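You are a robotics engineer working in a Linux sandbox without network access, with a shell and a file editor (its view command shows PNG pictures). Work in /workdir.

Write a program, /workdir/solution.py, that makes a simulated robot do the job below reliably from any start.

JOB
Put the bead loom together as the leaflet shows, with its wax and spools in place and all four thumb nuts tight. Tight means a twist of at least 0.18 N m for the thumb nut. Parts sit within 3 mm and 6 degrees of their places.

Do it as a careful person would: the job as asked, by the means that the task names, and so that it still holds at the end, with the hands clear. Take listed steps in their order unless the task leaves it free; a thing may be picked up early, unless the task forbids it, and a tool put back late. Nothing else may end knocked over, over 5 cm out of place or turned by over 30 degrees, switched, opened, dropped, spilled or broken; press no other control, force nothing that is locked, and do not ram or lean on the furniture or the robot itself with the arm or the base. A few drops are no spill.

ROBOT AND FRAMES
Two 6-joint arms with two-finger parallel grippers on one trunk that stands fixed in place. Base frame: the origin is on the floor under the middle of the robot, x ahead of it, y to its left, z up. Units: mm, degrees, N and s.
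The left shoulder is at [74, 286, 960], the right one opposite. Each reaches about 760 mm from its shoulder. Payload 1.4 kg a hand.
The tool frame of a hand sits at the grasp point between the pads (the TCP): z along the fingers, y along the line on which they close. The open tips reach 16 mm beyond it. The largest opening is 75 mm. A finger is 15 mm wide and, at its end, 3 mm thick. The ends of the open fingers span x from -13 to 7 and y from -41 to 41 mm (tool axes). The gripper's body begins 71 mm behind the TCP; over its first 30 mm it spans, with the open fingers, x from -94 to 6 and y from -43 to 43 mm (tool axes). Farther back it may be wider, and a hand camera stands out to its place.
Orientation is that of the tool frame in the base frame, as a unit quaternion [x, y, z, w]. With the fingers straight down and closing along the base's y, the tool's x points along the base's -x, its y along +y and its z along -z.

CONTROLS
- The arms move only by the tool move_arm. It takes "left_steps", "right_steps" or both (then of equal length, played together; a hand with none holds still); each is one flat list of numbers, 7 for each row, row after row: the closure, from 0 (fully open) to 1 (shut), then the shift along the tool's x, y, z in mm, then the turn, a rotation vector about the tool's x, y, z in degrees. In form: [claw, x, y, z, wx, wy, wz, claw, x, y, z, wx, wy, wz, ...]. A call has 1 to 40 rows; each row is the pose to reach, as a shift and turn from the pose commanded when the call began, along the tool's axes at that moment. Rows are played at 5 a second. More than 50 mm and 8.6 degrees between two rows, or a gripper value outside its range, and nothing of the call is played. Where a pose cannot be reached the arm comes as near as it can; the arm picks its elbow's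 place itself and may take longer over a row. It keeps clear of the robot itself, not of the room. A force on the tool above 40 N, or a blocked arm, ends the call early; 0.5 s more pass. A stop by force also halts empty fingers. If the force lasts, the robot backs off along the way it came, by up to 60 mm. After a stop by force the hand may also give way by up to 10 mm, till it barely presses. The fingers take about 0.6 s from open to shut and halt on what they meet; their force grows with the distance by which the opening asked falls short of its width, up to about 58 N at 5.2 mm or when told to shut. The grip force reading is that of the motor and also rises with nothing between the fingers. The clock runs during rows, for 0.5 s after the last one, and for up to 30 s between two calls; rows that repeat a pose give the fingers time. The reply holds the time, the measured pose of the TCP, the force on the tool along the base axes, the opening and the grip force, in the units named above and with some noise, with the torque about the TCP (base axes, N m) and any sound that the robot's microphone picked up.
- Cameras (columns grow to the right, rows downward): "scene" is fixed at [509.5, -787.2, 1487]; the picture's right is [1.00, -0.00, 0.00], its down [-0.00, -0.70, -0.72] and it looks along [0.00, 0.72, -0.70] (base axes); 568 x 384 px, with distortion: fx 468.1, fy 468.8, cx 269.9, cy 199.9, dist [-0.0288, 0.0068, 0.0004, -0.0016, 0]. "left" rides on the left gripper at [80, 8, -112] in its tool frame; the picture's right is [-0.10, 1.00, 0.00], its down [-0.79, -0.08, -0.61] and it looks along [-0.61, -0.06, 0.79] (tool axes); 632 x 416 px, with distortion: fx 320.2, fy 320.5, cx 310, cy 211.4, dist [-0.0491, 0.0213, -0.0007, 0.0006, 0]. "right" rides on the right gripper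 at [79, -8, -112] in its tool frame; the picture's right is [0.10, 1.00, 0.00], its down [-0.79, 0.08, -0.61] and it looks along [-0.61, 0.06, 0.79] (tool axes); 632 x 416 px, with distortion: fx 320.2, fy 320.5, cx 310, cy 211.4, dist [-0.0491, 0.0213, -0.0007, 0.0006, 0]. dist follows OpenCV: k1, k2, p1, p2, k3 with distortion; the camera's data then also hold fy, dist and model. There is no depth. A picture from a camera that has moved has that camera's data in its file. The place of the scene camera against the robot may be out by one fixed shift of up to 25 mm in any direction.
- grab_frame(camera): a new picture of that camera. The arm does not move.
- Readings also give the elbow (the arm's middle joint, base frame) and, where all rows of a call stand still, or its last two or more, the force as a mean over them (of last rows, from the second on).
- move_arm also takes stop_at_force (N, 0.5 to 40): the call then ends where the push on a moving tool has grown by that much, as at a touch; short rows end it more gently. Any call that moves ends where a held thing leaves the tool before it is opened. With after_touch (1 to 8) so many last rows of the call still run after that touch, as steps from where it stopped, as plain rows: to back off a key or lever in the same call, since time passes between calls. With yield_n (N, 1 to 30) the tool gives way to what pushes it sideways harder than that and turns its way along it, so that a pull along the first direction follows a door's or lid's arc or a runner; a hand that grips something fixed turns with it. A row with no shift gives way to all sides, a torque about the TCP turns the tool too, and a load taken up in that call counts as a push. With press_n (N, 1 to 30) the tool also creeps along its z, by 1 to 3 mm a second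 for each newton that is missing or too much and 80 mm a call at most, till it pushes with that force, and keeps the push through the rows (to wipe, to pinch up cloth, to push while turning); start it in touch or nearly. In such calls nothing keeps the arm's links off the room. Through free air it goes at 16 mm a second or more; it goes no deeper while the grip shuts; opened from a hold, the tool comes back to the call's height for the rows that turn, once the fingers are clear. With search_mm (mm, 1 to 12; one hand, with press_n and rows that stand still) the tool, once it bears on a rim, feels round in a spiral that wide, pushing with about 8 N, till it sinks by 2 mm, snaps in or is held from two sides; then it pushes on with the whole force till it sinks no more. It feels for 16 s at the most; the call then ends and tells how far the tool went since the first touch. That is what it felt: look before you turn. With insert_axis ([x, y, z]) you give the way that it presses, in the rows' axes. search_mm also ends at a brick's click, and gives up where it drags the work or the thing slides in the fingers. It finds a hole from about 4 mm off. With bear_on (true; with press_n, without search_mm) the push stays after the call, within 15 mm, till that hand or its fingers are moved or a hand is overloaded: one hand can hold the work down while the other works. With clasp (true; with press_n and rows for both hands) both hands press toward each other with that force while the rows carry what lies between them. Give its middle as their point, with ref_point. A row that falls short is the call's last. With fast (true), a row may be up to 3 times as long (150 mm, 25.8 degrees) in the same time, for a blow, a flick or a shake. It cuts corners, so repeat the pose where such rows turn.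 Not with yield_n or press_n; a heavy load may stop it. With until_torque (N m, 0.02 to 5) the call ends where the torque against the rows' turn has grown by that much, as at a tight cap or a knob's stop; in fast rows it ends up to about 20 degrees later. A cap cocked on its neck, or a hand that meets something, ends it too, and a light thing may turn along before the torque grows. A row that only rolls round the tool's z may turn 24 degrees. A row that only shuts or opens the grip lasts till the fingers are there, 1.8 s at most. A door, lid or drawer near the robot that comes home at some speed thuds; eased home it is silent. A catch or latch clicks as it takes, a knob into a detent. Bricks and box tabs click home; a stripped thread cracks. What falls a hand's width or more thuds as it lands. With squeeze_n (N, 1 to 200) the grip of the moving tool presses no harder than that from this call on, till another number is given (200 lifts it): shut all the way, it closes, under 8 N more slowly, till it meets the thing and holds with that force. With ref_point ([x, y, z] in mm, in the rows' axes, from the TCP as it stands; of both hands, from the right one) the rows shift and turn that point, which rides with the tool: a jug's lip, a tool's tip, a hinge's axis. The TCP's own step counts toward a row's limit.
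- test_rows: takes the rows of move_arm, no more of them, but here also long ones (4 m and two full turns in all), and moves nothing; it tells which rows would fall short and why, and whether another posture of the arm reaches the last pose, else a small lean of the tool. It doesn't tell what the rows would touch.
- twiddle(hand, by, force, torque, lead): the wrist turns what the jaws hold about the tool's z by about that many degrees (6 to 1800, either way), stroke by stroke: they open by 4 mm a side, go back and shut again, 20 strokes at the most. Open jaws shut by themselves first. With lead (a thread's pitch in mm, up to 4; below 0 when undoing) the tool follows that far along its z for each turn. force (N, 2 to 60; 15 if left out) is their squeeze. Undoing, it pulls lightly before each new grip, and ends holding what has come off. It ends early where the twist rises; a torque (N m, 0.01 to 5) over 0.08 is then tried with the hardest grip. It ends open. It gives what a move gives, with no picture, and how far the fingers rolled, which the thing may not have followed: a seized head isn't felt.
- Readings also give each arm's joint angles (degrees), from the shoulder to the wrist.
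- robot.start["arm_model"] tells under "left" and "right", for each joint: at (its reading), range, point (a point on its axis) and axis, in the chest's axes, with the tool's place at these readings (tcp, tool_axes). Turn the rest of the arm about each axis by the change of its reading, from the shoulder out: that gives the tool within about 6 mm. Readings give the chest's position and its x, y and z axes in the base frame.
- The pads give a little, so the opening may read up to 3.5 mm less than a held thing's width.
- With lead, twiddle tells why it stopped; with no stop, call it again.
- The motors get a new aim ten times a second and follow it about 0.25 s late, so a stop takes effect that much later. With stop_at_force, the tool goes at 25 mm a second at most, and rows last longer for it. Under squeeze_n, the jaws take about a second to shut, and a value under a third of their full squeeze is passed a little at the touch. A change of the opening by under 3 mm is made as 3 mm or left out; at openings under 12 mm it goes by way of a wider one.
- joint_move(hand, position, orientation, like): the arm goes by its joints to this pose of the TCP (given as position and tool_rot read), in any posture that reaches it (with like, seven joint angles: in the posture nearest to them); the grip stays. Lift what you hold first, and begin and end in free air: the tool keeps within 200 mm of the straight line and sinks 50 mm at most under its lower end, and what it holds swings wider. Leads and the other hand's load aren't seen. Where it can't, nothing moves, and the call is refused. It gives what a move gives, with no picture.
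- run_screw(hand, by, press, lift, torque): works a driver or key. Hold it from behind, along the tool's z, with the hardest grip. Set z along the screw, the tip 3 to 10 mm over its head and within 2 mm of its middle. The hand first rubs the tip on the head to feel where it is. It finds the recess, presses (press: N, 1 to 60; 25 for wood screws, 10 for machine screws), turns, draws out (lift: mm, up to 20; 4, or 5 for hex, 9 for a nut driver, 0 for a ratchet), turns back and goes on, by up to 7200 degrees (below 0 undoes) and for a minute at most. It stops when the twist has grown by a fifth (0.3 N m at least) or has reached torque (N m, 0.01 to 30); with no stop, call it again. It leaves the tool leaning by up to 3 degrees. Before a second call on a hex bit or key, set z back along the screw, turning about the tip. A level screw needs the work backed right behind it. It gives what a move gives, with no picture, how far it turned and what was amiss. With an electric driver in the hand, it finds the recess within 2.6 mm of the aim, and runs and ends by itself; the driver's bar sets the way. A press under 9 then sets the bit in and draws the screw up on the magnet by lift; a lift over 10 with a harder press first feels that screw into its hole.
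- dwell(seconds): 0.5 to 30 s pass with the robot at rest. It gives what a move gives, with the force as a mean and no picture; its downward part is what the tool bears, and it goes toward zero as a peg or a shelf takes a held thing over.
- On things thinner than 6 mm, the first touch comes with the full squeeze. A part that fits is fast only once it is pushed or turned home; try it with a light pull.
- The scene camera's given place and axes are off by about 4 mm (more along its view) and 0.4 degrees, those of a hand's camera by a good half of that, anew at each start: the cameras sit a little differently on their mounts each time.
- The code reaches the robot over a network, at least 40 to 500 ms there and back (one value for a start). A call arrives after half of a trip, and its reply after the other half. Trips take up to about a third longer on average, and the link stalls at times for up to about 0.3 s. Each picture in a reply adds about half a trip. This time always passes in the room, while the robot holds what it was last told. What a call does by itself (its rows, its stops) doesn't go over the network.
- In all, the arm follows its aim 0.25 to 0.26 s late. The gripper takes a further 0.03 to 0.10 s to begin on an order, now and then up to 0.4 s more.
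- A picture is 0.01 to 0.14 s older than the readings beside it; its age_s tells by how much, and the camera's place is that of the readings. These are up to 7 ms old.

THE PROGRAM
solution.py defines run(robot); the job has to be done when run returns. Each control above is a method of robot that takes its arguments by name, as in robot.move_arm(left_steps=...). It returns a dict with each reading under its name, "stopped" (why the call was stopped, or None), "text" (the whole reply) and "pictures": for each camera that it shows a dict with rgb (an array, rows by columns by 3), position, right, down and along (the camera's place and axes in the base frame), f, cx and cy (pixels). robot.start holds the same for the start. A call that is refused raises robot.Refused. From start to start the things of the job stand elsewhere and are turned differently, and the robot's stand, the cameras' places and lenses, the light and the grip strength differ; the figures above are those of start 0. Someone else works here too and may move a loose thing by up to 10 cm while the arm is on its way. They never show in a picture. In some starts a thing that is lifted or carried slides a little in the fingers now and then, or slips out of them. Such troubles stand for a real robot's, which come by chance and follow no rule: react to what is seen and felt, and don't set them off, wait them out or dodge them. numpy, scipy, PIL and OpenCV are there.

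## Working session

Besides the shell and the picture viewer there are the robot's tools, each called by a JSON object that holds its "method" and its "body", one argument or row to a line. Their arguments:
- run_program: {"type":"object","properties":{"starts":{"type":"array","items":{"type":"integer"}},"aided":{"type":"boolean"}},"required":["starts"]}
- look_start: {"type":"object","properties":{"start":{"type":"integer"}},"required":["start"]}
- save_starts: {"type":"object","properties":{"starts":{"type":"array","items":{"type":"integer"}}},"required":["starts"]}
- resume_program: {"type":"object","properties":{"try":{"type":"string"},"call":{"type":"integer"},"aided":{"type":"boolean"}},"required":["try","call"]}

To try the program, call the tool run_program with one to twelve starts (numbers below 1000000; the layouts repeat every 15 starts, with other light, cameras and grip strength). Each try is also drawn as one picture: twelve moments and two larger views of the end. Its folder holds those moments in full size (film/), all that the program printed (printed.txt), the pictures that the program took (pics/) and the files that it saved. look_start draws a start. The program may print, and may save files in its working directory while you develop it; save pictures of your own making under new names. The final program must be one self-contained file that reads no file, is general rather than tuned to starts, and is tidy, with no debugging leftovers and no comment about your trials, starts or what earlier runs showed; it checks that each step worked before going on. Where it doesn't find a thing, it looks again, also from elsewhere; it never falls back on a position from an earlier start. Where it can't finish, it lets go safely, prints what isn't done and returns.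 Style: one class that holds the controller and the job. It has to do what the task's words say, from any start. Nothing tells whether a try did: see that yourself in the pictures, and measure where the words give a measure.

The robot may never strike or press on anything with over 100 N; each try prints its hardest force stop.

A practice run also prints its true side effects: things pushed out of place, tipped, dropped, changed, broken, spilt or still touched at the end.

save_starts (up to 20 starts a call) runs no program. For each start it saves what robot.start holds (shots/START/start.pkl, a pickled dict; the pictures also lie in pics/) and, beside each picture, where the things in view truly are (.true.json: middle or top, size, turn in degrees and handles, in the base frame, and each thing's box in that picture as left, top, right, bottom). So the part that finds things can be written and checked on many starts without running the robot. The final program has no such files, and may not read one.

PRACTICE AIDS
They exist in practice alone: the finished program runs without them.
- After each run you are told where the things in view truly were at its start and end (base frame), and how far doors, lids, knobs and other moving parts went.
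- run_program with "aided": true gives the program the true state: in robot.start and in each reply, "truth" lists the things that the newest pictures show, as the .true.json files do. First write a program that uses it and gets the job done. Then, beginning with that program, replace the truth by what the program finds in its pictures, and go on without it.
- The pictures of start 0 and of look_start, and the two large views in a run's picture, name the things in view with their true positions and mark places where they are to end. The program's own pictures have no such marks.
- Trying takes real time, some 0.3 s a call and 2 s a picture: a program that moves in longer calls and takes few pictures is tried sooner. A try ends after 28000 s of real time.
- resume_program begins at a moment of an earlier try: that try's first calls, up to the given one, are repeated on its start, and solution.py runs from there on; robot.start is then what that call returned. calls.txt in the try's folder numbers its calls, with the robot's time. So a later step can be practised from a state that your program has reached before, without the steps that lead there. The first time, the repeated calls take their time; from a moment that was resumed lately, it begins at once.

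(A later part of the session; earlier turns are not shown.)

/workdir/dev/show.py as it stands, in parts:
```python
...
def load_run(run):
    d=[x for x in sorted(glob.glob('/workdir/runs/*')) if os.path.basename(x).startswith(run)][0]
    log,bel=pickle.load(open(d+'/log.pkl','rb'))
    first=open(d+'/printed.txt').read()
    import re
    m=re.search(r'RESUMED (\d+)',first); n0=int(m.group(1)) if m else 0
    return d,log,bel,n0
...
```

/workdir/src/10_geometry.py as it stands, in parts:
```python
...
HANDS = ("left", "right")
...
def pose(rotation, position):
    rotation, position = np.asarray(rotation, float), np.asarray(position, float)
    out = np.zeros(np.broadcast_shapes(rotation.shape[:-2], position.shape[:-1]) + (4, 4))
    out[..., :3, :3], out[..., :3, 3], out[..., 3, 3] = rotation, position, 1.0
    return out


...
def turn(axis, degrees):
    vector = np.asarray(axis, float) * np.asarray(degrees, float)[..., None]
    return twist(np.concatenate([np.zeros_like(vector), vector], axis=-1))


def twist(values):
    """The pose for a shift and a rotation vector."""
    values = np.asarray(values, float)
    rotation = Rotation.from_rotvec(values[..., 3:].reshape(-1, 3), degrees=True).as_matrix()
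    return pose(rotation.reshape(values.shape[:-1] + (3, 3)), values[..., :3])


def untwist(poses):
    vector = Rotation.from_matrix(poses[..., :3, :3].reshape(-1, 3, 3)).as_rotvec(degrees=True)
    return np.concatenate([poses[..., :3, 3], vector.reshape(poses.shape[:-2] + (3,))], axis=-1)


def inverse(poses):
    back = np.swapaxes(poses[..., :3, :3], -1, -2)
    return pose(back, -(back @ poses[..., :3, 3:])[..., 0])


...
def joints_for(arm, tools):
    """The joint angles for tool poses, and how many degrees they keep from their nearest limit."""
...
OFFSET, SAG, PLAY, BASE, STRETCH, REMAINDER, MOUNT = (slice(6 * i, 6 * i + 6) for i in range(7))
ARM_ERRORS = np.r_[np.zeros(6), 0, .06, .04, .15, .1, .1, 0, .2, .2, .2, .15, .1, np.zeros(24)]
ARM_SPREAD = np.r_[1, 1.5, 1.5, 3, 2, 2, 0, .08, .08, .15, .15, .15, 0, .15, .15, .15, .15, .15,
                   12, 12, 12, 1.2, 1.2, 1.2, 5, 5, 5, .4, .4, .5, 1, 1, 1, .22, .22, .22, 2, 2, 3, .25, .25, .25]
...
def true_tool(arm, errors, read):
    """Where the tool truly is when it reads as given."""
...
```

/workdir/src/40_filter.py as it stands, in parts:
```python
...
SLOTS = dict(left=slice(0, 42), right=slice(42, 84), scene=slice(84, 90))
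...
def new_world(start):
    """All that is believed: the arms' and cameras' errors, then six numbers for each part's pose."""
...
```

```bash
cd /workdir && cat dev/lg.py; sed -n '/^\[374 .*TAKE/,$p' runs/023_start4/printed.txt | cut -c1-200; cd dev; python3 lg.py 023_start4 198 206 | cut -c1-260;  python3 lg.py 023_start4 432 457 | cut -c1-260
```

```text
"""lg.py run a b : calls a..b"""
from show import *
d,log,bel,n0=load_run(sys.argv[1])
for i in range(int(sys.argv[2])-n0,int(sys.argv[3])-n0+1):
    name,k,r=log[i]
    if name!='move_arm': print(i+n0,name,k); continue
    h='left' if 'left_steps' in k else 'right'; rows=np.array(k[h+'_steps']).reshape(-1,7)
    T=pose(Rotation.from_quat(r[h+'_tool_rot']).as_matrix(),r[h+'_position'])
    print(i+n0,f"{r['clock']:.1f}",h[0],len(rows),rows[-1].round(1),{a:b for a,b in k.items() if 'steps' not in a},'pos',r[h+'_position'],'tilt %.0f'%tilt(T),'w',r[h+'_grip_width'],'gf',r[h+'_grasp_force'],'F',r[h+'_contact_force'],'J',np.delete(np.array(r[h+'_joint angles']),2).round(),r['stopped'] or '')
[374 654s] TAKE nut right cost 2.2 lean 32 grip [-8.  0. 22.] askew  at [ 671. -302.  740.] -> seat [80. 50.] true ([679.0, -303.0, 748.0], -132.0, 0)
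[379 668s]       settled in 2 F [0.0, 1.6, 0.6]
[382 671s]   reached in 2 nut72 err [1.3 0.8 1.4] elbow 50
[385 674s]     load 0.12/89 0.72/85* 0.75/83  in hand [-0.8 -0.1  1.8  0.   0.9 -0. ] rel [321.9 -14.7 -50.7] a2.6 bed None ([672.0, -304.0, 782.0], -133.0, 2)
[385 674s]   taken, width 25.6 ([672.0, -304.0, 782.0], -133.0, 2)
        align 0.18 -> 0.68 [ 2.4 -2.4 -0.1 -0.2  0.6 -0. ] 366
[387 678s]     load 0.71/85* 0.71/85 0.71/85  in hand [-0.7 -0.1  1.8  0.1  0.9 -0. ] rel [-2.9 -1.8 30.1] a1.3 bed 0.62 ([491.0, -39.0, 860.0], -100.0, 0)
[389 684s]       settled in 2 F [4.0, 2.2, 1.2]
[390 684s]     load 0.77/85* 0.77/85 0.77/84  in hand [-0.7 -0.1  1.8  0.1  0.9 -0. ] rel [ 0.7 -1.8 15. ] a0.4 bed 0.60 ([493.0, -42.0, 844.0], -100.0, 1)
[391 686s]       down shake 0.0 [-0.4  1.3  9.3] a0.2 F [-6.6, -4.4, 1.1] ([496.0, -41.0, 840.0], -100.0, 1)
[392 687s]       down shake 0.0 [0.4 2.7 6.2] a0.3 F [-1.5, -0.3, 0.3] ([497.0, -40.0, 837.0], -100.0, 1)
[393 688s]       down shake 0.0 [1.  3.7 6.2] a0.8 F [5.9, 2.9, 5.5] ([497.0, -39.0, 837.0], -100.0, 1)
[394 691s]       down shake 0.8833333333333334 [0.2 3.2 6.6] a1.9 F [2.9, 1.9, 3.4] ([497.0, -40.0, 837.0], -100.0, 2)
        align 0.50 -> 0.71 [0.5 1.1 0.3 0.1 0.5 0. ] 361
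[395 691s]     load 0.75/83* 0.77/81 0.78/81  in hand [-0.8 -0.1  1.9  0.1  1.6 -0. ] rel [1.5 3.1 7.4] a1.3 bed 0.60 ([497.0, -40.0, 837.0], -100.0, 2)
[396 694s]       down shake 0.9666666666666667 [0.7 2.7 7.6] a2.2 F [5.0, 3.2, 3.1] ([496.0, -40.0, 837.0], -100.0, 2)
[397 696s]       down shake 1.05 [0.7 2.4 7.4] a2.2 F [0.1, -0.3, 2.0] ([496.0, -40.0, 837.0], -100.0, 3)
[398 696s]     load 0.74/82* 0.75/82 0.75/81  in hand [-0.9 -0.1  1.9  0.1  1.9 -0. ] rel [1.1 2.1 7.5] a1.9 bed 0.59 ([496.0, -40.0, 837.0], -100.0, 3)
[399 700s]       down shake 1.1333333333333333 [0.7 2.2 7.2] a2.1 F [-0.8, -0.6, 0.7] ([496.0, -40.0, 837.0], -100.0, 3)
[400 702s]       down shake 1.2166666666666668 [1.9 1.1 7.1] a2.1 F [-2.6, -0.5, 0.0] ([495.0, -40.0, 837.0], -100.0, 3)
[401 702s]     load 0.73/82 0.75/81* 0.74/81  in hand [-1.  -0.1  1.9  0.2  2.2 -0. ] rel [0.9 1.1 7.4] a2.0 bed 0.59 ([495.0, -40.0, 837.0], -100.0, 3)
[402 705s]       down shake 1.3 [0.5 1.2 7.4] a1.9 F [0.0, -0.3, 0.6] ([495.0, -40.0, 837.0], -100.0, 3)
[403 708s]       down shake 1.3833333333333333 [1.1 1.1 7.3] a2.0 F [-1.4, -1.0, 1.5] ([495.0, -40.0, 837.0], -100.0, 3)
[404 708s]     load 0.75/81* 0.75/81 0.75/81  in hand [-1.  -0.1  1.9  0.2  2.3 -0. ] rel [1.  1.2 7.5] a2.1 bed 0.59 ([495.0, -40.0, 837.0], -100.0, 3)
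[405 711s]       down shake 1.4666666666666668 [0.1 1.5 7.7] a2.2 F [5.3, 2.0, 0.2] ([496.0, -40.0, 837.0], -100.0, 3)
[406 713s]       down shake 1.55 [0.5 1.2 7.3] a2.0 F [-1.0, -0.9, 2.7] ([495.0, -40.0, 837.0], -100.0, 3)
[407 713s]     load 0.75/82* 0.75/81 0.75/81  in hand [-1.1 -0.1  1.9  0.2  2.3 -0. ] rel [1.  1.  7.5] a2.1 bed 0.60 ([495.0, -40.0, 837.0], -100.0, 3)
[407 713s]   LOWER FAILED
        align 0.43 -> 0.70 [-0.9 -0.4 -1.8  0.1 -0.2  0.1] 322
[409 716s]     load 0.70/81* 0.71/81 0.70/81  in hand [-1.1 -0.1  1.9  0.3  2.3 -0. ] rel [ 0.5 -1.4 18.7] a1.6 bed 0.60 ([494.0, -41.0, 848.0], -100.0, 2)
[411 720s]     load 0.71/81* 0.71/81 0.72/81  in hand [-1.1 -0.1  1.9  0.3  2.2 -0. ] rel [ 0.4  1.  16. ] a0.1 bed 0.61 ([495.0, -40.0, 845.0], -100.0, 1)
[412 722s]       down shake 0.0 [-0.3  0.8 11.7] a0.4 F [-2.0, -1.4, 1.2] ([495.0, -40.0, 842.0], -100.0, 1)
[413 723s]       down shake 0.0 [-0.8 -0.6  6.6] a0.3 F [-0.7, -1.0, 1.9] ([494.0, -41.0, 837.0], -100.0, 1)
[414 724s]       down shake 0.0 [ 0.7 -0.4  5.3] a0.3 F [-0.3, -0.6, 2.7] ([494.0, -40.0, 835.0], -100.0, 1)
[415 727s]       down shake 0.8833333333333334 [ 0.  -0.4  4.8] a0.3 F [-2.8, -1.5, 1.8] ([494.0, -40.0, 835.0], -100.0, 1)
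[416 727s]     load 0.78/82* 0.78/82 0.78/82  in hand [-1.1 -0.   1.9  0.3  2.4 -0. ] rel [0.2 0.  5.8] a0.2 bed 0.58 ([494.0, -40.0, 835.0], -100.0, 1)
[417 730s]       down shake 0.9666666666666667 [ 0.2 -0.2  5.7] a0.4 F [-3.4, -1.8, 1.6] ([494.0, -40.0, 835.0], -100.0, 1)
[418 733s]       down shake 1.05 [-0.1  0.2  5.4] a0.2 F [-1.8, -0.1, 3.0] ([494.0, -40.0, 835.0], -100.0, 1)
[419 733s]     load 0.79/82* 0.79/82 0.78/80  in hand [-1.1 -0.   1.9  0.3  2.5 -0. ] rel [-0.  -0.2  5.8] a0.1 bed 0.59 ([494.0, -40.0, 835.0], -100.0, 1)
[420 736s]       down shake 1.1333333333333333 [-0.9 -0.   5.4] a0.0 F [-1.7, -1.4, 3.9] ([494.0, -40.0, 835.0], -100.0, 1)
[421 738s]       down shake 1.2166666666666668 [-0.6 -0.2  4.9] a0.3 F [-3.6, -2.8, 6.4] ([494.0, -40.0, 835.0], -100.0, 1)
[422 738s]     load 0.78/82* 0.78/82 0.78/80  in hand [-1.1 -0.   1.9  0.4  2.7 -0. ] rel [-0.3 -0.2  5.7] a0.1 bed 0.60 ([494.0, -40.0, 835.0], -100.0, 1)
[423 742s]       down shake 1.3 [ 0.2 -0.2  5.2] a0.2 F [-5.0, -2.4, 3.6] ([494.0, -40.0, 835.0], -100.0, 0)
[424 744s]       down shake 1.3833333333333333 [-1.  -0.2  5.1] a0.1 F [-1.5, -1.2, 4.6] ([494.0, -40.0, 835.0], -100.0, 0)
[425 744s]     load 0.78/82* 0.80/81 0.79/80  in hand [-1.2 -0.   1.9  0.4  3.1 -0. ] rel [-0.4 -0.3  5.5] a0.3 bed 0.58 ([494.0, -40.0, 835.0], -100.0, 0)
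[426 747s]       down shake 1.4666666666666668 [-0.  -1.2  1.3] a0.6 F [-6.3, -3.1, 2.2] ([493.0, -40.0, 830.0], -100.0, 0)
[427 748s]       down shake 0.0 [ 0.7 -1.2  1.6] a0.5 F [-1.3, 0.1, 2.2] ([493.0, -40.0, 830.0], -100.0, 0)
[428 751s]       down shake 0.8833333333333334 [ 0.4 -1.2  1.2] a0.4 F [-5.2, -3.2, 3.0] ([493.0, -40.0, 830.0], -100.0, 0)
[429 751s]     load 0.81/81* 0.81/81 0.81/81  in hand [-1.3 -0.   1.9  0.3  3.4 -0. ] rel [-0.5 -1.1  1.2] a0.5 bed 0.58 ([493.0, -40.0, 830.0], -100.0, 0)
[432 754s]   released bed63 nut72 ([493.0, -40.0, 830.0], -100.0, 0) bed [([404.0, -8.0, 784.0], 128.0, 0)]
[432 754s] CHECKPOINT nut
[432 754s] TIGHTEN ([493.0, -40.0, 830.0], -100.0, 0)
        align 0.24 -> 0.62 [  5.1 -13.8  -0.2   0.7   0.1  -1. ] 762
        align 0.44 -> 0.64 [ 3.   0.1 -0.2  0.2 -0.1 -0. ] 742
[437 766s]   reached in 1 bed55 nut73 err [-0.9  1.2 -2.2] elbow 47
[440 773s]     stroke right rows 15 run free True T [-0.04, 0.15, 0.14] F [7.8, 2.4, -0.4] w 25.5 z 822.4 0.0 ([493.0, -41.0, 831.0], 29.0, 1) [([404.0, -9.0, 784.0], 128.0, 0)]
        align 0.29 -> 0.61 [  2.7 -11.1   0.9   0.3  -0.1  -0.6] 746
[445 781s]   reached in 2 bed56 nut72 err [ 0.  -0.2 -2.5] elbow 48
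[448 788s]     stroke right rows 15 run free True T [-0.12, 0.1, 0.14] F [-9.7, -6.6, -3.6] w 25.9 z 821.7 228.0 ([492.0, -41.0, 830.0], 160.0, 1) [([404.0, -9.0, 785.0], 128.0, 1)]
[452 794s]   tightened 2300 ([493.0, -41.0, 829.0], 160.0, 0) PAST SEAT 100.0 bed [([404.0, -9.0, 784.0], 128.0, 0)]
[452 794s] CHECKPOINT nut
      [455] move_arm None ['right hand out of reach, approached as far as the arm can: row 1 (row 1: joint 4 at its end (1 is at the shoulder); short by 7.0 mm and 2.0 degrees)']
While withdrawing: the arm was stopped.
      [456] move_arm None ['right hand out of reach, approached as far as the arm can: row 6 (row 6: joint 4 at its end (1 is at the shoulder); short by 10.0 mm and 3.0 degrees)']
While withdrawing: the arm was stopped on its way.
The loom is assembled.
real time 947 cpu 100
198 grab_frame {'camera': 'left'}
199 350.1 l 15 [   0.5 -189.8  278.4 -274.1  -21.     0.5   -6.5] {} pos [245.8, 470.4, 998.3] tilt 1 w 34.9 gf 0.0 F [1.3, 0.6, 1.0] J [-43.   6.  94.  80.  91.   3.] 
200 353.9 r 15 [  0.5 -21.9 467.  168.7  -3.1 -22.2  19.7] {} pos [617.4, -212.4, 839.0] tilt 28 w 39.9 gf 0.2 F [-0.3, -0.6, -2.3] J [ 12.  66.  36.  64. 114.  76.] 
201 grab_frame {'camera': 'right'}
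202 356.6 r 13 [ 0.5 31.3 12.5 55.1 -0.5 -0.1 -0.4] {} pos [636.7, -205.5, 798.8] tilt 29 w 39.9 gf 0.0 F [-0.2, -0.4, 1.2] J [ 12.  81.  15.  69. 115.  77.] 
203 359.2 r 9 [  0.5 -11.1  -6.1 -20.2   0.1  -0.    0. ] {} pos [626.2, -208.0, 815.6] tilt 29 w 39.9 gf 0.1 F [-14.3, -2.8, -0.5] J [ 12.  71.  31.  63. 115.  76.] 
204 361.5 r 8 [ 0.5 -3.4 -0.4 -2.3 -0.1  0.1  0.4] {} pos [626.3, -209.2, 819.9] tilt 29 w 39.9 gf 0.1 F [12.7, 3.9, 0.0] J [ 12.  70.  33.  62. 115.  76.] 
205 363.2 r 2 [  0.5 -13.8   9.2  -6.8  -0.5 -12.   -0.4] {} pos [637.1, -215.9, 834.7] tilt 40 w 39.9 gf 0.0 F [-13.4, -4.9, -0.4] J [ 15.  70.  31.  62. 127.  78.] 
206 grab_frame {'camera': 'right'}
432 grab_frame {'camera': 'right'}
433 760.1 r 18 [   0.5    2.4   -9.2   14.6  -43.7   18.9 -107. ] {} pos [495.5, -31.7, 893.3] tilt 9 w 38.5 gf 0.0 F [12.5, 6.9, 3.1] J [  33.   53.   47.   77.   81. -112.] 
434 grab_frame {'camera': 'right'}
435 763.7 r 9 [  0.5   5.5 -16.1  15.5   0.4  -0.1  -1.1] {} pos [507.7, -20.2, 874.5] tilt 9 w 38.5 gf 0.1 F [3.0, 2.2, -0.3] J [  34.   59.   39.   79.   81. -113.] 
436 grab_frame {'camera': 'right'}
437 765.9 r 2 [ 0.5  2.9  6.9 14.1 -0.1 -0.2  0.2] {} pos [503.2, -24.9, 856.8] tilt 9 w 38.5 gf 0.0 F [11.0, 6.1, 0.9] J [  33.   57.   47.   73.   81. -113.] 
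438 767.2 r 2 [ 1.  0.  0.  0. -0.  0.  0.] {'squeeze_n': 46.0} pos [503.5, -24.4, 856.3] tilt 9 w 25.5 gf 51.3 F [2.0, 1.3, -0.1] J [  33.   57.   47.   73.   81. -113.] 
439 771.4 r 11 [  1.  -15.   19.5   2.   28.9  -0.7 161.5] {'until_torque': 0.24, 'fast': True} pos [492.1, -22.0, 856.8] tilt 18 w 25.5 gf 51.1 F [-1.0, 0.3, -0.2] J [32. 50. 61. 52. 97. 48.] 
440 772.9 r 4 [ 1.   3.8 12.4  0.3 11.4 -0.1 63. ] {'until_torque': 0.24, 'fast': True} pos [495.4, -17.5, 858.1] tilt 11 w 25.5 gf 51.4 F [7.8, 2.4, -0.4] J [ 32.  51.  58.  65. 100. 114.] 
441 775.6 r 8 [   0.5  -12.9    6.1   -5.9  -27.5    0.9 -152.9] {'fast': True} pos [490.8, -34.3, 864.4] tilt 16 w 38.5 gf 0.1 F [-12.0, -6.9, -2.7] J [ 33.  52.  55.  59.  83. -40.] 
442 777.1 r 3 [  0.5   0.2  -5.4   0.6 -12.9   0.9 -70.8] {'fast': True} pos [495.5, -32.1, 868.2] tilt 10 w 38.5 gf 0.1 F [3.6, 1.5, 1.0] J [  33.   53.   52.   72.   81. -113.] 
443 grab_frame {'camera': 'right'}
444 779.5 r 2 [  0.5   2.8 -11.2   7.7   0.2   0.1  -0.9] {} pos [504.9, -24.9, 861.9] tilt 10 w 38.5 gf 0.1 F [-4.9, -3.7, -0.4] J [  33.   57.   47.   73.   81. -113.] 
445 780.8 r 3 [ 0.5 -1.7  1.6  3.1 -0.  -0.   0. ] {} pos [501.6, -25.2, 855.5] tilt 10 w 38.5 gf 0.0 F [1.2, 0.4, -0.3] J [  33.   57.   48.   72.   81. -113.] 
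446 782.1 r 2 [ 1.  0.  0.  0. -0. -0.  0.] {'squeeze_n': 46.0} pos [502.1, -23.5, 854.7] tilt 10 w 25.9 gf 50.9 F [2.9, 1.4, -0.2] J [  34.   56.   49.   72.   81. -113.] 
447 786.3 r 11 [  1.   -8.   13.4  -1.7  28.9  -1.4 161.5] {'until_torque': 0.24, 'fast': True} pos [493.4, -21.9, 855.0] tilt 18 w 25.9 gf 50.7 F [-3.0, 0.6, -1.9] J [32. 51. 60. 53. 98. 48.] 
448 788.2 r 4 [ 1.   3.4  8.8  0.1 11.4 -0.3 63. ] {'until_torque': 0.24, 'fast': True} pos [495.6, -18.1, 856.0] tilt 11 w 25.9 gf 50.7 F [-9.7, -6.6, -3.6] J [ 32.  52.  58.  65. 100. 114.] 
449 791.1 r 8 [   0.5  -10.1    3.9   -6.6  -27.5    1.2 -153.1] {'fast': True} pos [492.0, -31.1, 867.0] tilt 16 w 37.9 gf 0.0 F [2.3, 1.5, -0.6] J [ 33.  52.  54.  59.  83. -40.] 
450 792.4 r 3 [  0.5   0.2  -5.4   0.6 -12.9   0.9 -70.8] {'fast': True} pos [496.4, -31.8, 866.1] tilt 10 w 37.9 gf 0.0 F [-11.9, -6.5, -2.9] J [  33.   54.   52.   72.   81. -112.] 
451 793.8 r 3 [  0.5  -2.6  -6.7 -31.5   0.3   0.1   0.2] {} pos [498.7, -30.2, 896.7] tilt 10 w 37.9 gf 0.0 F [-6.5, -4.2, -3.1] J [  33.   55.   43.   80.   81. -113.] 
452 grab_frame {'camera': 'scene'}
453 796.5 r 8 [ 0.5  1.5 -8.4 -5.8  0.1  0.3 -0.5] {} pos [522.4, -13.1, 906.0] tilt 12 w 37.9 gf 0.1 F [12.0, 6.9, 1.7] J [  33.   60.   32.   81.   81. -113.] 
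454 799.1 r 9 [ 0.5 -5.9 13.9  0.7 -3.2 -1.2  0.7] {} pos [516.8, -17.0, 904.0] tilt 11 w 37.9 gf 0.1 F [5.3, 3.5, -1.1] J [  33.   59.   34.   81.   81. -113.] 
455 800.0 r 8 [ 0.5 -4.2  9.3 -0.  -2.3 -1.   0.3] {} pos [513.8, -18.4, 903.7] tilt 11 w 37.9 gf 0.0 F [-9.0, -6.2, -3.8] J [  34.   58.   35.   81.   81. -113.] 
456 802.1 r 21 [   0.5   74.   473.4 -178.3   15.5   13.6  161.6] {} pos [536.1, -201.6, 945.5] tilt 8 w 37.9 gf 0.1 F [-12.8, -3.1, -6.7] J [ 15.  47.  45.  81.  85. -87.] Traceback (most recent call last):
  File "/workdir/dev/lg.py", line 5, in <module>
    name,k,r=log[i]
             ~~~^^^
IndexError: list index out of range
```

```bash
cd /workdir/dev && cat show.py | head -30; cat k9.py; cat > q6.py <<'E'
from show import *
from scipy.optimize import least_squares
d,log,bel,n0=load_run(sys.argv[1]); h=sys.argv[2]
st=log[0][2]; w=new_world(st); arm=w.arms[h]
print(arm.limits.tolist())
ck=pickle.load(open(sorted(glob.glob(d+'/ck_*.pkl'),key=lambda f:int(f.split('_')[-1][:-4]))[-1],'rb')); W=ck['world']
print(W.mean[SLOTS[h]].reshape(-1,6).round(2)); print(np.sqrt(np.diag(W.cov))[SLOTS[h]].reshape(-1,6).round(2))
rows=[]
for i,(cam,C,parts) in bel.items():
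    if cam!=h or i==0: continue
    name,k,r=log[i]
    if name!='grab_frame': continue
    p=r['pictures'][h]; G=pose(Rotation.from_matrix(np.transpose([p['right'],p['down'],p['along']])).as_matrix(),p['position'])
    read=G@inverse(w.mounts[h]); bed=[q for q in parts if q[0]=='bed'][0]
    if bed[2] and bed[3]>.5: rows.append((i+n0,read,C))
I,R,C=map(np.array,zip(*rows)); J=joints_for(arm,R)[0]
def res(e): 
    return untwist(inverse(true_tool(arm,e,R))@C@inverse(w.mounts[h]@twist(e[MOUNT])))
S=ARM_SPREAD.copy(); S[REMAINDER]=1e-3; S=np.maximum(S,1e-3)
f=lambda x: np.r_[(res(ARM_ERRORS+x*S)/[1,1,1,.25,.25,.25]).ravel(),x]
x=least_squares(f,np.zeros(42),loss='soft_l1',f_scale=2).x; e=ARM_ERRORS+x*S; print(e.reshape(-1,6).round(2))
for i,j,r,T in zip(I,J,res(e),R):
    out=turn(arm.axes[0],j[0])[:3,:3]
    print(i,j.round(),'tool',r.round(1),'arm frame',(out.T@T[:3,:3]@r[:3]).round(1),(out.T@T[:3,:3]@r[3:]).round(1))
E
python3 q6.py 023_start4 right
```

```text
"""show.py run call[,call..] [scale] [crop x0,y0,x1,y1] : pictures with the beliefs after each look"""
from lib import *
import os
def load_run(run):
    d=[x for x in sorted(glob.glob('/workdir/runs/*')) if os.path.basename(x).startswith(run)][0]
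    log,bel=pickle.load(open(d+'/log.pkl','rb'))
    first=open(d+'/printed.txt').read()
    import re
    m=re.search(r'RESUMED (\d+)',first); n0=int(m.group(1)) if m else 0
    return d,log,bel,n0
def picture(log,i,cam=None):
    name,k,r=log[i]; p=dict(r['pictures'][cam or k['camera']])
    if np.asarray(p['rgb']).ndim<3: p['rgb']=cv2.imdecode(p['rgb'],1)
    return p
def drawn(log,bel,i,k=2,draw=True):
    cam,C,parts=bel[i]; view=read_picture(picture(log,i,cam))
    im=cv2.resize(view.rgb[:,:,::-1],None,fx=k,fy=k,interpolation=cv2.INTER_CUBIC); back=inverse(C); S=[(SHAPES[p[0]],back@p[1]) for p in parts]
    for kind,P,seen,sup in parts if draw else []:
        _,px,_=visible_edges(view,SHAPES[kind],back@P,S,5.0)
        for u in px: cv2.circle(im,tuple(np.round(((u+.5)*k-.5)*16).astype(int)),18,(0,255,0) if seen else (255,0,255),-1,cv2.LINE_AA,4)
        if len(px): cv2.putText(im,kind+(' %.2f'%sup if sup else ''),tuple(np.maximum(px.min(0)*k,12).astype(int)),0,.5,(0,0,0),1,cv2.LINE_AA)
    return im
if __name__=='__main__':
    d,log,bel,n0=load_run(sys.argv[1]); ims=[]
    k=float(sys.argv[3]) if len(sys.argv)>3 else 1.4
    for c in sys.argv[2].split(','):
        raw=c.endswith('r'); c=int(c.rstrip('r')); i=min(bel,key=lambda j:abs(j-(c-n0)+.1)); im=drawn(log,bel,i,k,not raw)
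        if len(sys.argv)>4: x0,y0,x1,y1=[int(k*int(v)) for v in sys.argv[4].split(',')]; im=im[y0:y1,x0:x1].copy()
        cv2.putText(im,str(i+n0),(5,im.shape[0]-8),0,.7,(0,255,255),2); ims.append(im)
    sheet(ims,2 if len(ims)<=4 else 3)
"""replay looks of a run from a checkpoint (no grips)"""
from show import *
import lib
d,log,bel,n0=load_run(sys.argv[1]); ck=int(sys.argv[2]); b=pickle.load(open(f'{d}/ck_{ck}.pkl','rb')); w=b['world']
def TRACE(*a):
    if a[0]=='align': print('        align %.2f -> %.2f'%a[1:3],a[3].round(1),a[4])
lib.TRACE=TRACE
ims=[]
for i in range(ck+1,int(sys.argv[3])+1):
    n,k,r=log[i-n0]
    if n!='grab_frame': note_readings(w,r); continue
    t=time.time(); v=prepare(w,picture(log,i-n0),k['camera']); follow_parts(w,v)
    print(i,[(p.kind,round(p.fit.support,2),p.fit.count,p.seen,p.misses,round(colour_fit(v,p.model,p.fit.pose).seen,2),round(colour_fit(v,p.model,p.fit.pose).own,2)) for p in w.parts if p.fit],'%.1fs'%(time.time()-t))
    v.rgb=v.rgb.copy(); v.rgb[v.blocked,2]=160; ims.append(overlay(w,v,1.4))
sheet(ims[-4:],2)
[[-148.0, 173.0], [-88.0, 118.0], [2.0, 175.0], [-88.0, 88.0], [2.0, 178.0], [-118.0, 118.0]]
[[ -0.39   0.7   -1.16   5.1    0.11  -3.77]
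 [  0.     0.08   0.2    0.16   0.07   0.1 ]
 [  0.     0.21   0.19   0.46   0.07   0.1 ]
 [ 10.91   8.29   0.26   0.11  -0.7   -0.64]
 [-10.37  -1.09  -1.85   0.35  -0.03  -0.5 ]
 [ -0.     0.    -0.    -0.    -0.     0.  ]
 [  1.48   1.28   2.83   0.02  -0.16  -0.43]]
[[0.78 0.36 0.33 0.25 0.09 0.17]
 [0.   0.02 0.05 0.11 0.15 0.15]
 [0.   0.15 0.15 0.11 0.12 0.15]
 [6.17 6.23 1.26 0.08 0.12 0.79]
 [0.59 0.57 0.46 0.14 0.17 0.16]
 [1.   1.   1.   0.22 0.22 0.22]
 [0.36 0.2  0.27 0.07 0.12 0.12]]
[[ -0.21   0.18   0.38   5.67  -0.01  -3.29]
 [  0.     0.04  -0.04   0.17   0.08   0.1 ]
 [ -0.     0.2    0.2    0.07   0.09   0.1 ]
 [ 13.78   6.06  -0.31  -0.31  -0.67  -0.3 ]
 [-14.52   3.69  -4.07  -0.46   0.07  -0.91]
 [ -0.     0.     0.     0.    -0.    -0.  ]
 [  1.15   0.06   3.76  -0.05  -0.3   -0.46]]
10 [39. 14. 89. 74. 90.  2.] tool [-0.8  0.9  0.1 -0.2 -0.3 -0.1] arm frame [ 0.9  0.9 -0.1] [ 0.2 -0.3  0.1]
12 [-1. 14. 90. 74. 90.  1.] tool [-2.4  0.4  1.6 -0.3 -0.1 -0.1] arm frame [ 2.4  0.4 -1.5] [ 0.3 -0.1  0.1]
27 [36. 48. 73. 52. 89. 54.] tool [ 0.8 -1.3 -0.8 -0.2  0.1  0.1] arm frame [-1.6 -0.1  0.6] [ 0.2 -0.1 -0. ]
29 [38. 50. 74. 50. 89. 56.] tool [ 1.1 -0.5 -0.5 -0.2  0.1 -0.1] arm frame [-1.1  0.7  0.4] [ 0.2 -0.1  0.1]
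36 [38. 48. 72. 55. 89. 56.] tool [ 1.2 -0.   0.3 -0.2  0.1 -0. ] arm frame [-0.7  0.9 -0.4] [ 0.2 -0.1  0. ]
48 [ 41.  40.  79.  53.  90. -84.] tool [ 0.5 -0.2 -0.8  0.2  0.   0. ] arm frame [ 0.  -0.5  0.8] [-0.  -0.2 -0. ]
50 [ 41.  41.  83.  50.  90. -84.] tool [ 0.2 -0.2 -0.6  0.1  0.  -0.1] arm frame [ 0.1 -0.2  0.6] [-0.1 -0.1  0.1]
56 [ 41.  43.  85.  46.  90. -84.] tool [-0.2 -0.5 -0.8  0.2  0.1 -0.1] arm frame [0.4 0.2 0.9] [-0.1 -0.2  0.1]
60 [ 41.  39.  81.  54.  90. -84.] tool [-0.7 -0.4 -0.2  0.1  0.  -0.2] arm frame [0.4 0.6 0.2] [-0.1 -0.1  0.2]
71 [50. 34. 91. 29. 91.  8.] tool [-0.9  0.7  0.2 -0.2 -0.1 -0.1] arm frame [1.  0.5 0.3] [ 0.1 -0.1  0.2]
73 [49. 34. 96. 25. 91.  8.] tool [-1.1  0.3  0.5 -0.2 -0.  -0.1] arm frame [1.2 0.1 0.1] [ 0.1 -0.   0.2]
81 [49. 30. 93. 31. 91.  8.] tool [-0.4 -0.4  0.9 -0.1  0.   0. ] arm frame [ 0.7 -0.4 -0.6] [0.1 0.  0. ]
215 [ 56.  21. 109.   7. 101.  17.] tool [ 0.5  0.2  1.1 -0.1  0.3  0. ] arm frame [ 0.5  0.1 -1.1] [0.2 0.2 0.1]
217 [ 55.  22. 112.   3. 100.  17.] tool [ 0.2  0.5  0.5 -0.3  0.2 -0.1] arm frame [ 0.4  0.5 -0.5] [0.2 0.2 0.3]
225 [ 55.  22. 111.   4. 100.  17.] tool [ 0.6  0.2  0.7 -0.4  0.3 -0.1] arm frame [ 0.1  0.2 -0.9] [0.2 0.2 0.4]
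237 [ 27.  79.  28.  44. 130.  63.] tool [-0.3  0.4 -0.   0.  -0.3 -0. ] arm frame [ 0.4 -0.1  0.3] [-0.3 -0.1 -0.1]
239 [ 28.  11. 127.  -6.  82.  -6.] tool [ 1.2 -0.1 -0.1  0.1  0.  -0.1] arm frame [-0.8 -0.2 -0.8] [-0.1 -0.  -0. ]
241 [ 29.  10. 133. -12.  83.  -4.] tool [ 0.8  0.4 -0.   0.1 -0.1 -0.1] arm frame [-0.6  0.3 -0.6] [-0.1 -0.1 -0. ]
249 [ 29.   9. 133. -11.  83.  -4.] tool [ 1.1  0.   0.1  0.  -0.   0. ] arm frame [-0.6 -0.  -0.9] [-0. -0. -0.]
251 [ 53.  16. 122.  34.  90. -76.] tool [ 2.3  0.7 -0.3 -0.2 -0.2 -0.2] arm frame [-1.3 -2.1  0.2] [0.2 0.1 0.2]
253 [ 54.  22. 125.  27.  90. -75.] tool [ 2.   0.2 -0.2 -0.2 -0.1 -0.1] arm frame [-0.8 -1.9  0.1] [0.1 0.2 0.1]
258 [ 54.  19. 124.  30.  90. -75.] tool [ 1.4  0.2  0.3 -0.1 -0.1 -0.1] arm frame [-0.5 -1.3 -0.3] [0.1 0.1 0.1]
260 [ 60.  29.  90.  53.  89. -77.] tool [ 1.7 -0.3 -0.5 -0.1 -0.1 -0. ] arm frame [-0.2 -1.7  0.5] [0.1 0.1 0. ]
262 [ 60.  31.  91.  51.  89. -77.] tool [ 0.6 -0.1 -0.5 -0.1 -0.  -0.2] arm frame [-0.1 -0.6  0.4] [0.  0.1 0.2]
268 [ 60.  30.  89.  54.  89. -77.] tool [ 0.6 -0.4  0.1 -0.2 -0.  -0.2] arm frame [ 0.2 -0.7 -0.1] [0.  0.2 0.2]
302 [ 37.  28.  91.  53.  90. -76.] tool [-0.2 -0.9 -0.5  0.2  0.2  0.1] arm frame [0.9 0.  0.6] [-0.2 -0.1 -0.2]
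304 [ 36.  29.  94.  50.  89. -77.] tool [-0.8 -1.1 -0.3  0.2  0.2  0. ] arm frame [1.2 0.5 0.5] [-0.3 -0.1 -0.1]
311 [ 36.  28.  91.  55.  89. -77.] tool [-1.4 -1.   0.3  0.2  0.3 -0.1] arm frame [ 1.3  1.1 -0.1] [-0.3 -0.1  0.1]
313 [  36.   24.   98.   52.   89. -113.] tool [ 0.2 -0.8  0.6  0.2  0.  -0.3] arm frame [ 0.9  0.2 -0.5] [ 0.  -0.2  0.3]
315 [  36.   24.  101.   48.   90. -113.] tool [ 0.9 -0.9  0.5  0.1  0.  -0.2] arm frame [ 1.2 -0.5 -0.4] [-0.  -0.1  0.2]
323 [  36.   25.  102.   46.   90. -113.] tool [-0.1 -1.2  0.2  0.1  0.1 -0.3] arm frame [ 1.1  0.6 -0.1] [-0.1 -0.1  0.3]
387 [33. 28. 96. 18. 90.  4.] tool [0.2 0.1 0.5 0.2 0.2 0.1] arm frame [ 0.1  0.1 -0.5] [-0.1  0.2 -0.2]
390 [32. 29. 98. 13. 89.  3.] tool [-0.1  0.3 -0.1  0.2  0.1  0.1] arm frame [0.  0.3 0.1] [-0.1  0.1 -0.2]
395 [ 32.  29. 101.   8.  90.   3.] tool [-0.4 -0.2 -0.6  0.2  0.1  0.1] arm frame [-0.  -0.2  0.7] [-0.1  0.1 -0.2]
398 [ 32.  29. 103.   6.  90.   3.] tool [-0.4 -0.2 -0.6  0.2  0.   0.1] arm frame [-0.1 -0.2  0.7] [-0.1  0.  -0.2]
401 [ 32.  28. 103.   5.  90.   3.] tool [-0.5 -0.1 -0.7  0.2 -0.1  0.1] arm frame [-0.1 -0.1  0.8] [-0.1 -0.  -0.2]
404 [ 32.  28. 104.   5.  90.   3.] tool [-0.4 -0.1 -0.7  0.2 -0.1  0.1] arm frame [-0.2 -0.1  0.8] [-0.1 -0.1 -0.2]
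407 [ 32.  28. 104.   5.  90.   3.] tool [-0.4 -0.1 -0.7  0.2 -0.1  0.1] arm frame [-0.2 -0.1  0.8] [-0.1 -0.1 -0.2]
409 [ 32.  27. 102.   8.  90.   3.] tool [ 0.3 -0.2  0.1  0.2 -0.   0.1] arm frame [-0.2 -0.2 -0.3] [-0.1 -0.  -0.2]
411 [ 32.  29. 100.  11.  90.   3.] tool [-0.1 -0.1  0.   0.1  0.   0.1] arm frame [ 0.  -0.1  0. ] [-0.   0.  -0.2]
416 [ 32.  29. 102.   8.  90.   3.] tool [-0.5 -0.1 -0.6  0.1 -0.   0.1] arm frame [-0.1 -0.1  0.8] [-0.  -0.  -0.2]
419 [ 32.  29. 101.   8.  90.   3.] tool [-0.4 -0.1 -0.7  0.1 -0.   0.1] arm frame [-0.1 -0.1  0.8] [-0.  -0.  -0.2]
422 [ 32.  29. 102.   8.  90.   3.] tool [-0.5 -0.1 -0.8  0.1 -0.   0.1] arm frame [-0.1 -0.1  0.9] [-0.  -0.  -0.2]
425 [ 32.  29. 102.   8.  90.   3.] tool [-0.5 -0.1 -0.7  0.1 -0.1  0.1] arm frame [-0.1 -0.2  0.9] [-0.  -0.  -0.2]
429 [ 32.  30. 103.   7.  89.   3.] tool [-0.5  0.  -0.8  0.1 -0.1  0.1] arm frame [-0.2  0.   0.9] [ 0.  -0.  -0.2]
432 [32. 27. 98. 14. 89.  2.] tool [ 0.6 -0.3  0.3  0.1  0.   0.1] arm frame [-0.3 -0.3 -0.6] [-0.1  0.  -0.1]
434 [  33.   52.   48.   77.   81. -112.] tool [-3.6 13.5  2.6 -0.3 -0.2  0.8] arm frame [-13.7  -1.3  -3.6] [ 0.1  0.4 -0.8]
436 [  33.   59.   40.   78.   81. -113.] tool [-1.7 11.6  2.2 -0.1 -0.4  0.7] arm frame [-11.2  -2.6  -3.2] [ 0.4  0.4 -0.6]
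443 [  33.   53.   53.   72.   81. -112.] tool [-0.9 10.5  1.9 -0.1 -0.2  0.5] arm frame [-9.9 -2.9 -2.9] [ 0.2  0.2 -0.5]
```

```bash
cd /workdir/dev && ls ../runs; cat > q7.py <<'E'
from show import *
from scipy.optimize import least_squares
def looks(runs,h):
    rows=[]
    for run in runs:
        d,log,bel,n0=load_run(run)
        W=pickle.load(open(sorted(glob.glob(d+'/ck_*.pkl'),key=lambda f:int(f.split('_')[-1][:-4]))[-1],'rb'))['world']; arm=W.arms[h]
        for i,(cam,C,parts) in (bel or {}).items():
            if cam!=h or i==0: continue
            name,k,r=log[i]
            if name!='grab_frame': continue
            p=r['pictures'][h]; G=pose(Rotation.from_matrix(np.transpose([p['right'],p['down'],p['along']])).as_matrix(),p['position'])
            read=G@inverse(W.mounts[h]); bed=[q for q in parts if q[0]=='bed']
            seen=[q for q in parts if q[2] and q[0]!='leaflet' and q[3] and q[3]>.5]
            if bed and bed[0][2] and bed[0][3]>.5:
                tb=[t for t in r['truth'] if t['name']=='loom bed']
                rows.append((i+n0,read,C,r[h+'_contact_force']))
    return W,arm,*map(np.array,zip(*rows))
if __name__=='__main__':
  for runs in sys.argv[1:]:
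    for h in HANDS:
        W,arm,I,R,C,F=looks(runs.split(','),h); J=joints_for(arm,R)[0]; use=J[:,2]>62
        def res(e): return untwist(inverse(true_tool(arm,e,R))@C@inverse(W.mounts[h]@twist(e[MOUNT])))
        S=ARM_SPREAD.copy(); S[REMAINDER]=1e-3; S[STRETCH]=1e-3; S=np.maximum(S,1e-3)
        f=lambda x: np.r_[(res(ARM_ERRORS+x*S)[use]/[1,1,1,.25,.25,.25]).ravel(),x]
        x=least_squares(f,np.zeros(42),loss='soft_l1',f_scale=2).x; e=ARM_ERRORS+x*S
        print('=====',runs,h,'offset',e[OFFSET].round(1),'base',e[BASE].round(1),'n',use.sum(),'filter stretch',W.mean[SLOTS[h]][STRETCH].round(1))
        last=None
        for i,j,r,T,f in zip(I,J,res(e),R,F):
            out=turn(arm.axes[0],j[0])[:3,:3]
            if (j[2]<=62 or np.linalg.norm(r[:3])>4) and (last is None or np.abs(j-last).max()>2.5): print(i,j.round(),'r %.0f'%np.linalg.norm((T[:3,3]-arm.base)[:2]),(out.T@T[:3,:3]@r[:3]).round(1),(out.T@T[:3,:3]@r[3:]).round(1)); last=j
E
python3 q7.py 023_start4 023_start14 020,021,022 015,019
```

```text
002_start1
003_start6
004_start13
005_start13
006_start13
007_start13
008_start13
009_start13
010_start13
011_start13
012_start5
013_start5
014_start5
015_start5
016_start5
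016_start6
017_start5
018_start5
019_start5
020_start0
021_start0
022_start0
023_start14
023_start4Traceback (most recent call last):
  File "/workdir/dev/q7.py", line 22, in <module>
    W,arm,I,R,C,F=looks(runs.split(','),h); J=joints_for(arm,R)[0]; use=J[:,2]>62
                  ~~~~~^^^^^^^^^^^^^^^^^^^
  File "/workdir/dev/q7.py", line 17, in looks
    rows.append((i+n0,read,C,r[h+'_contact_force']))
                             ~^^^^^^^^^^^^^^^^^^^^
KeyError: 'left_contact_force'
```

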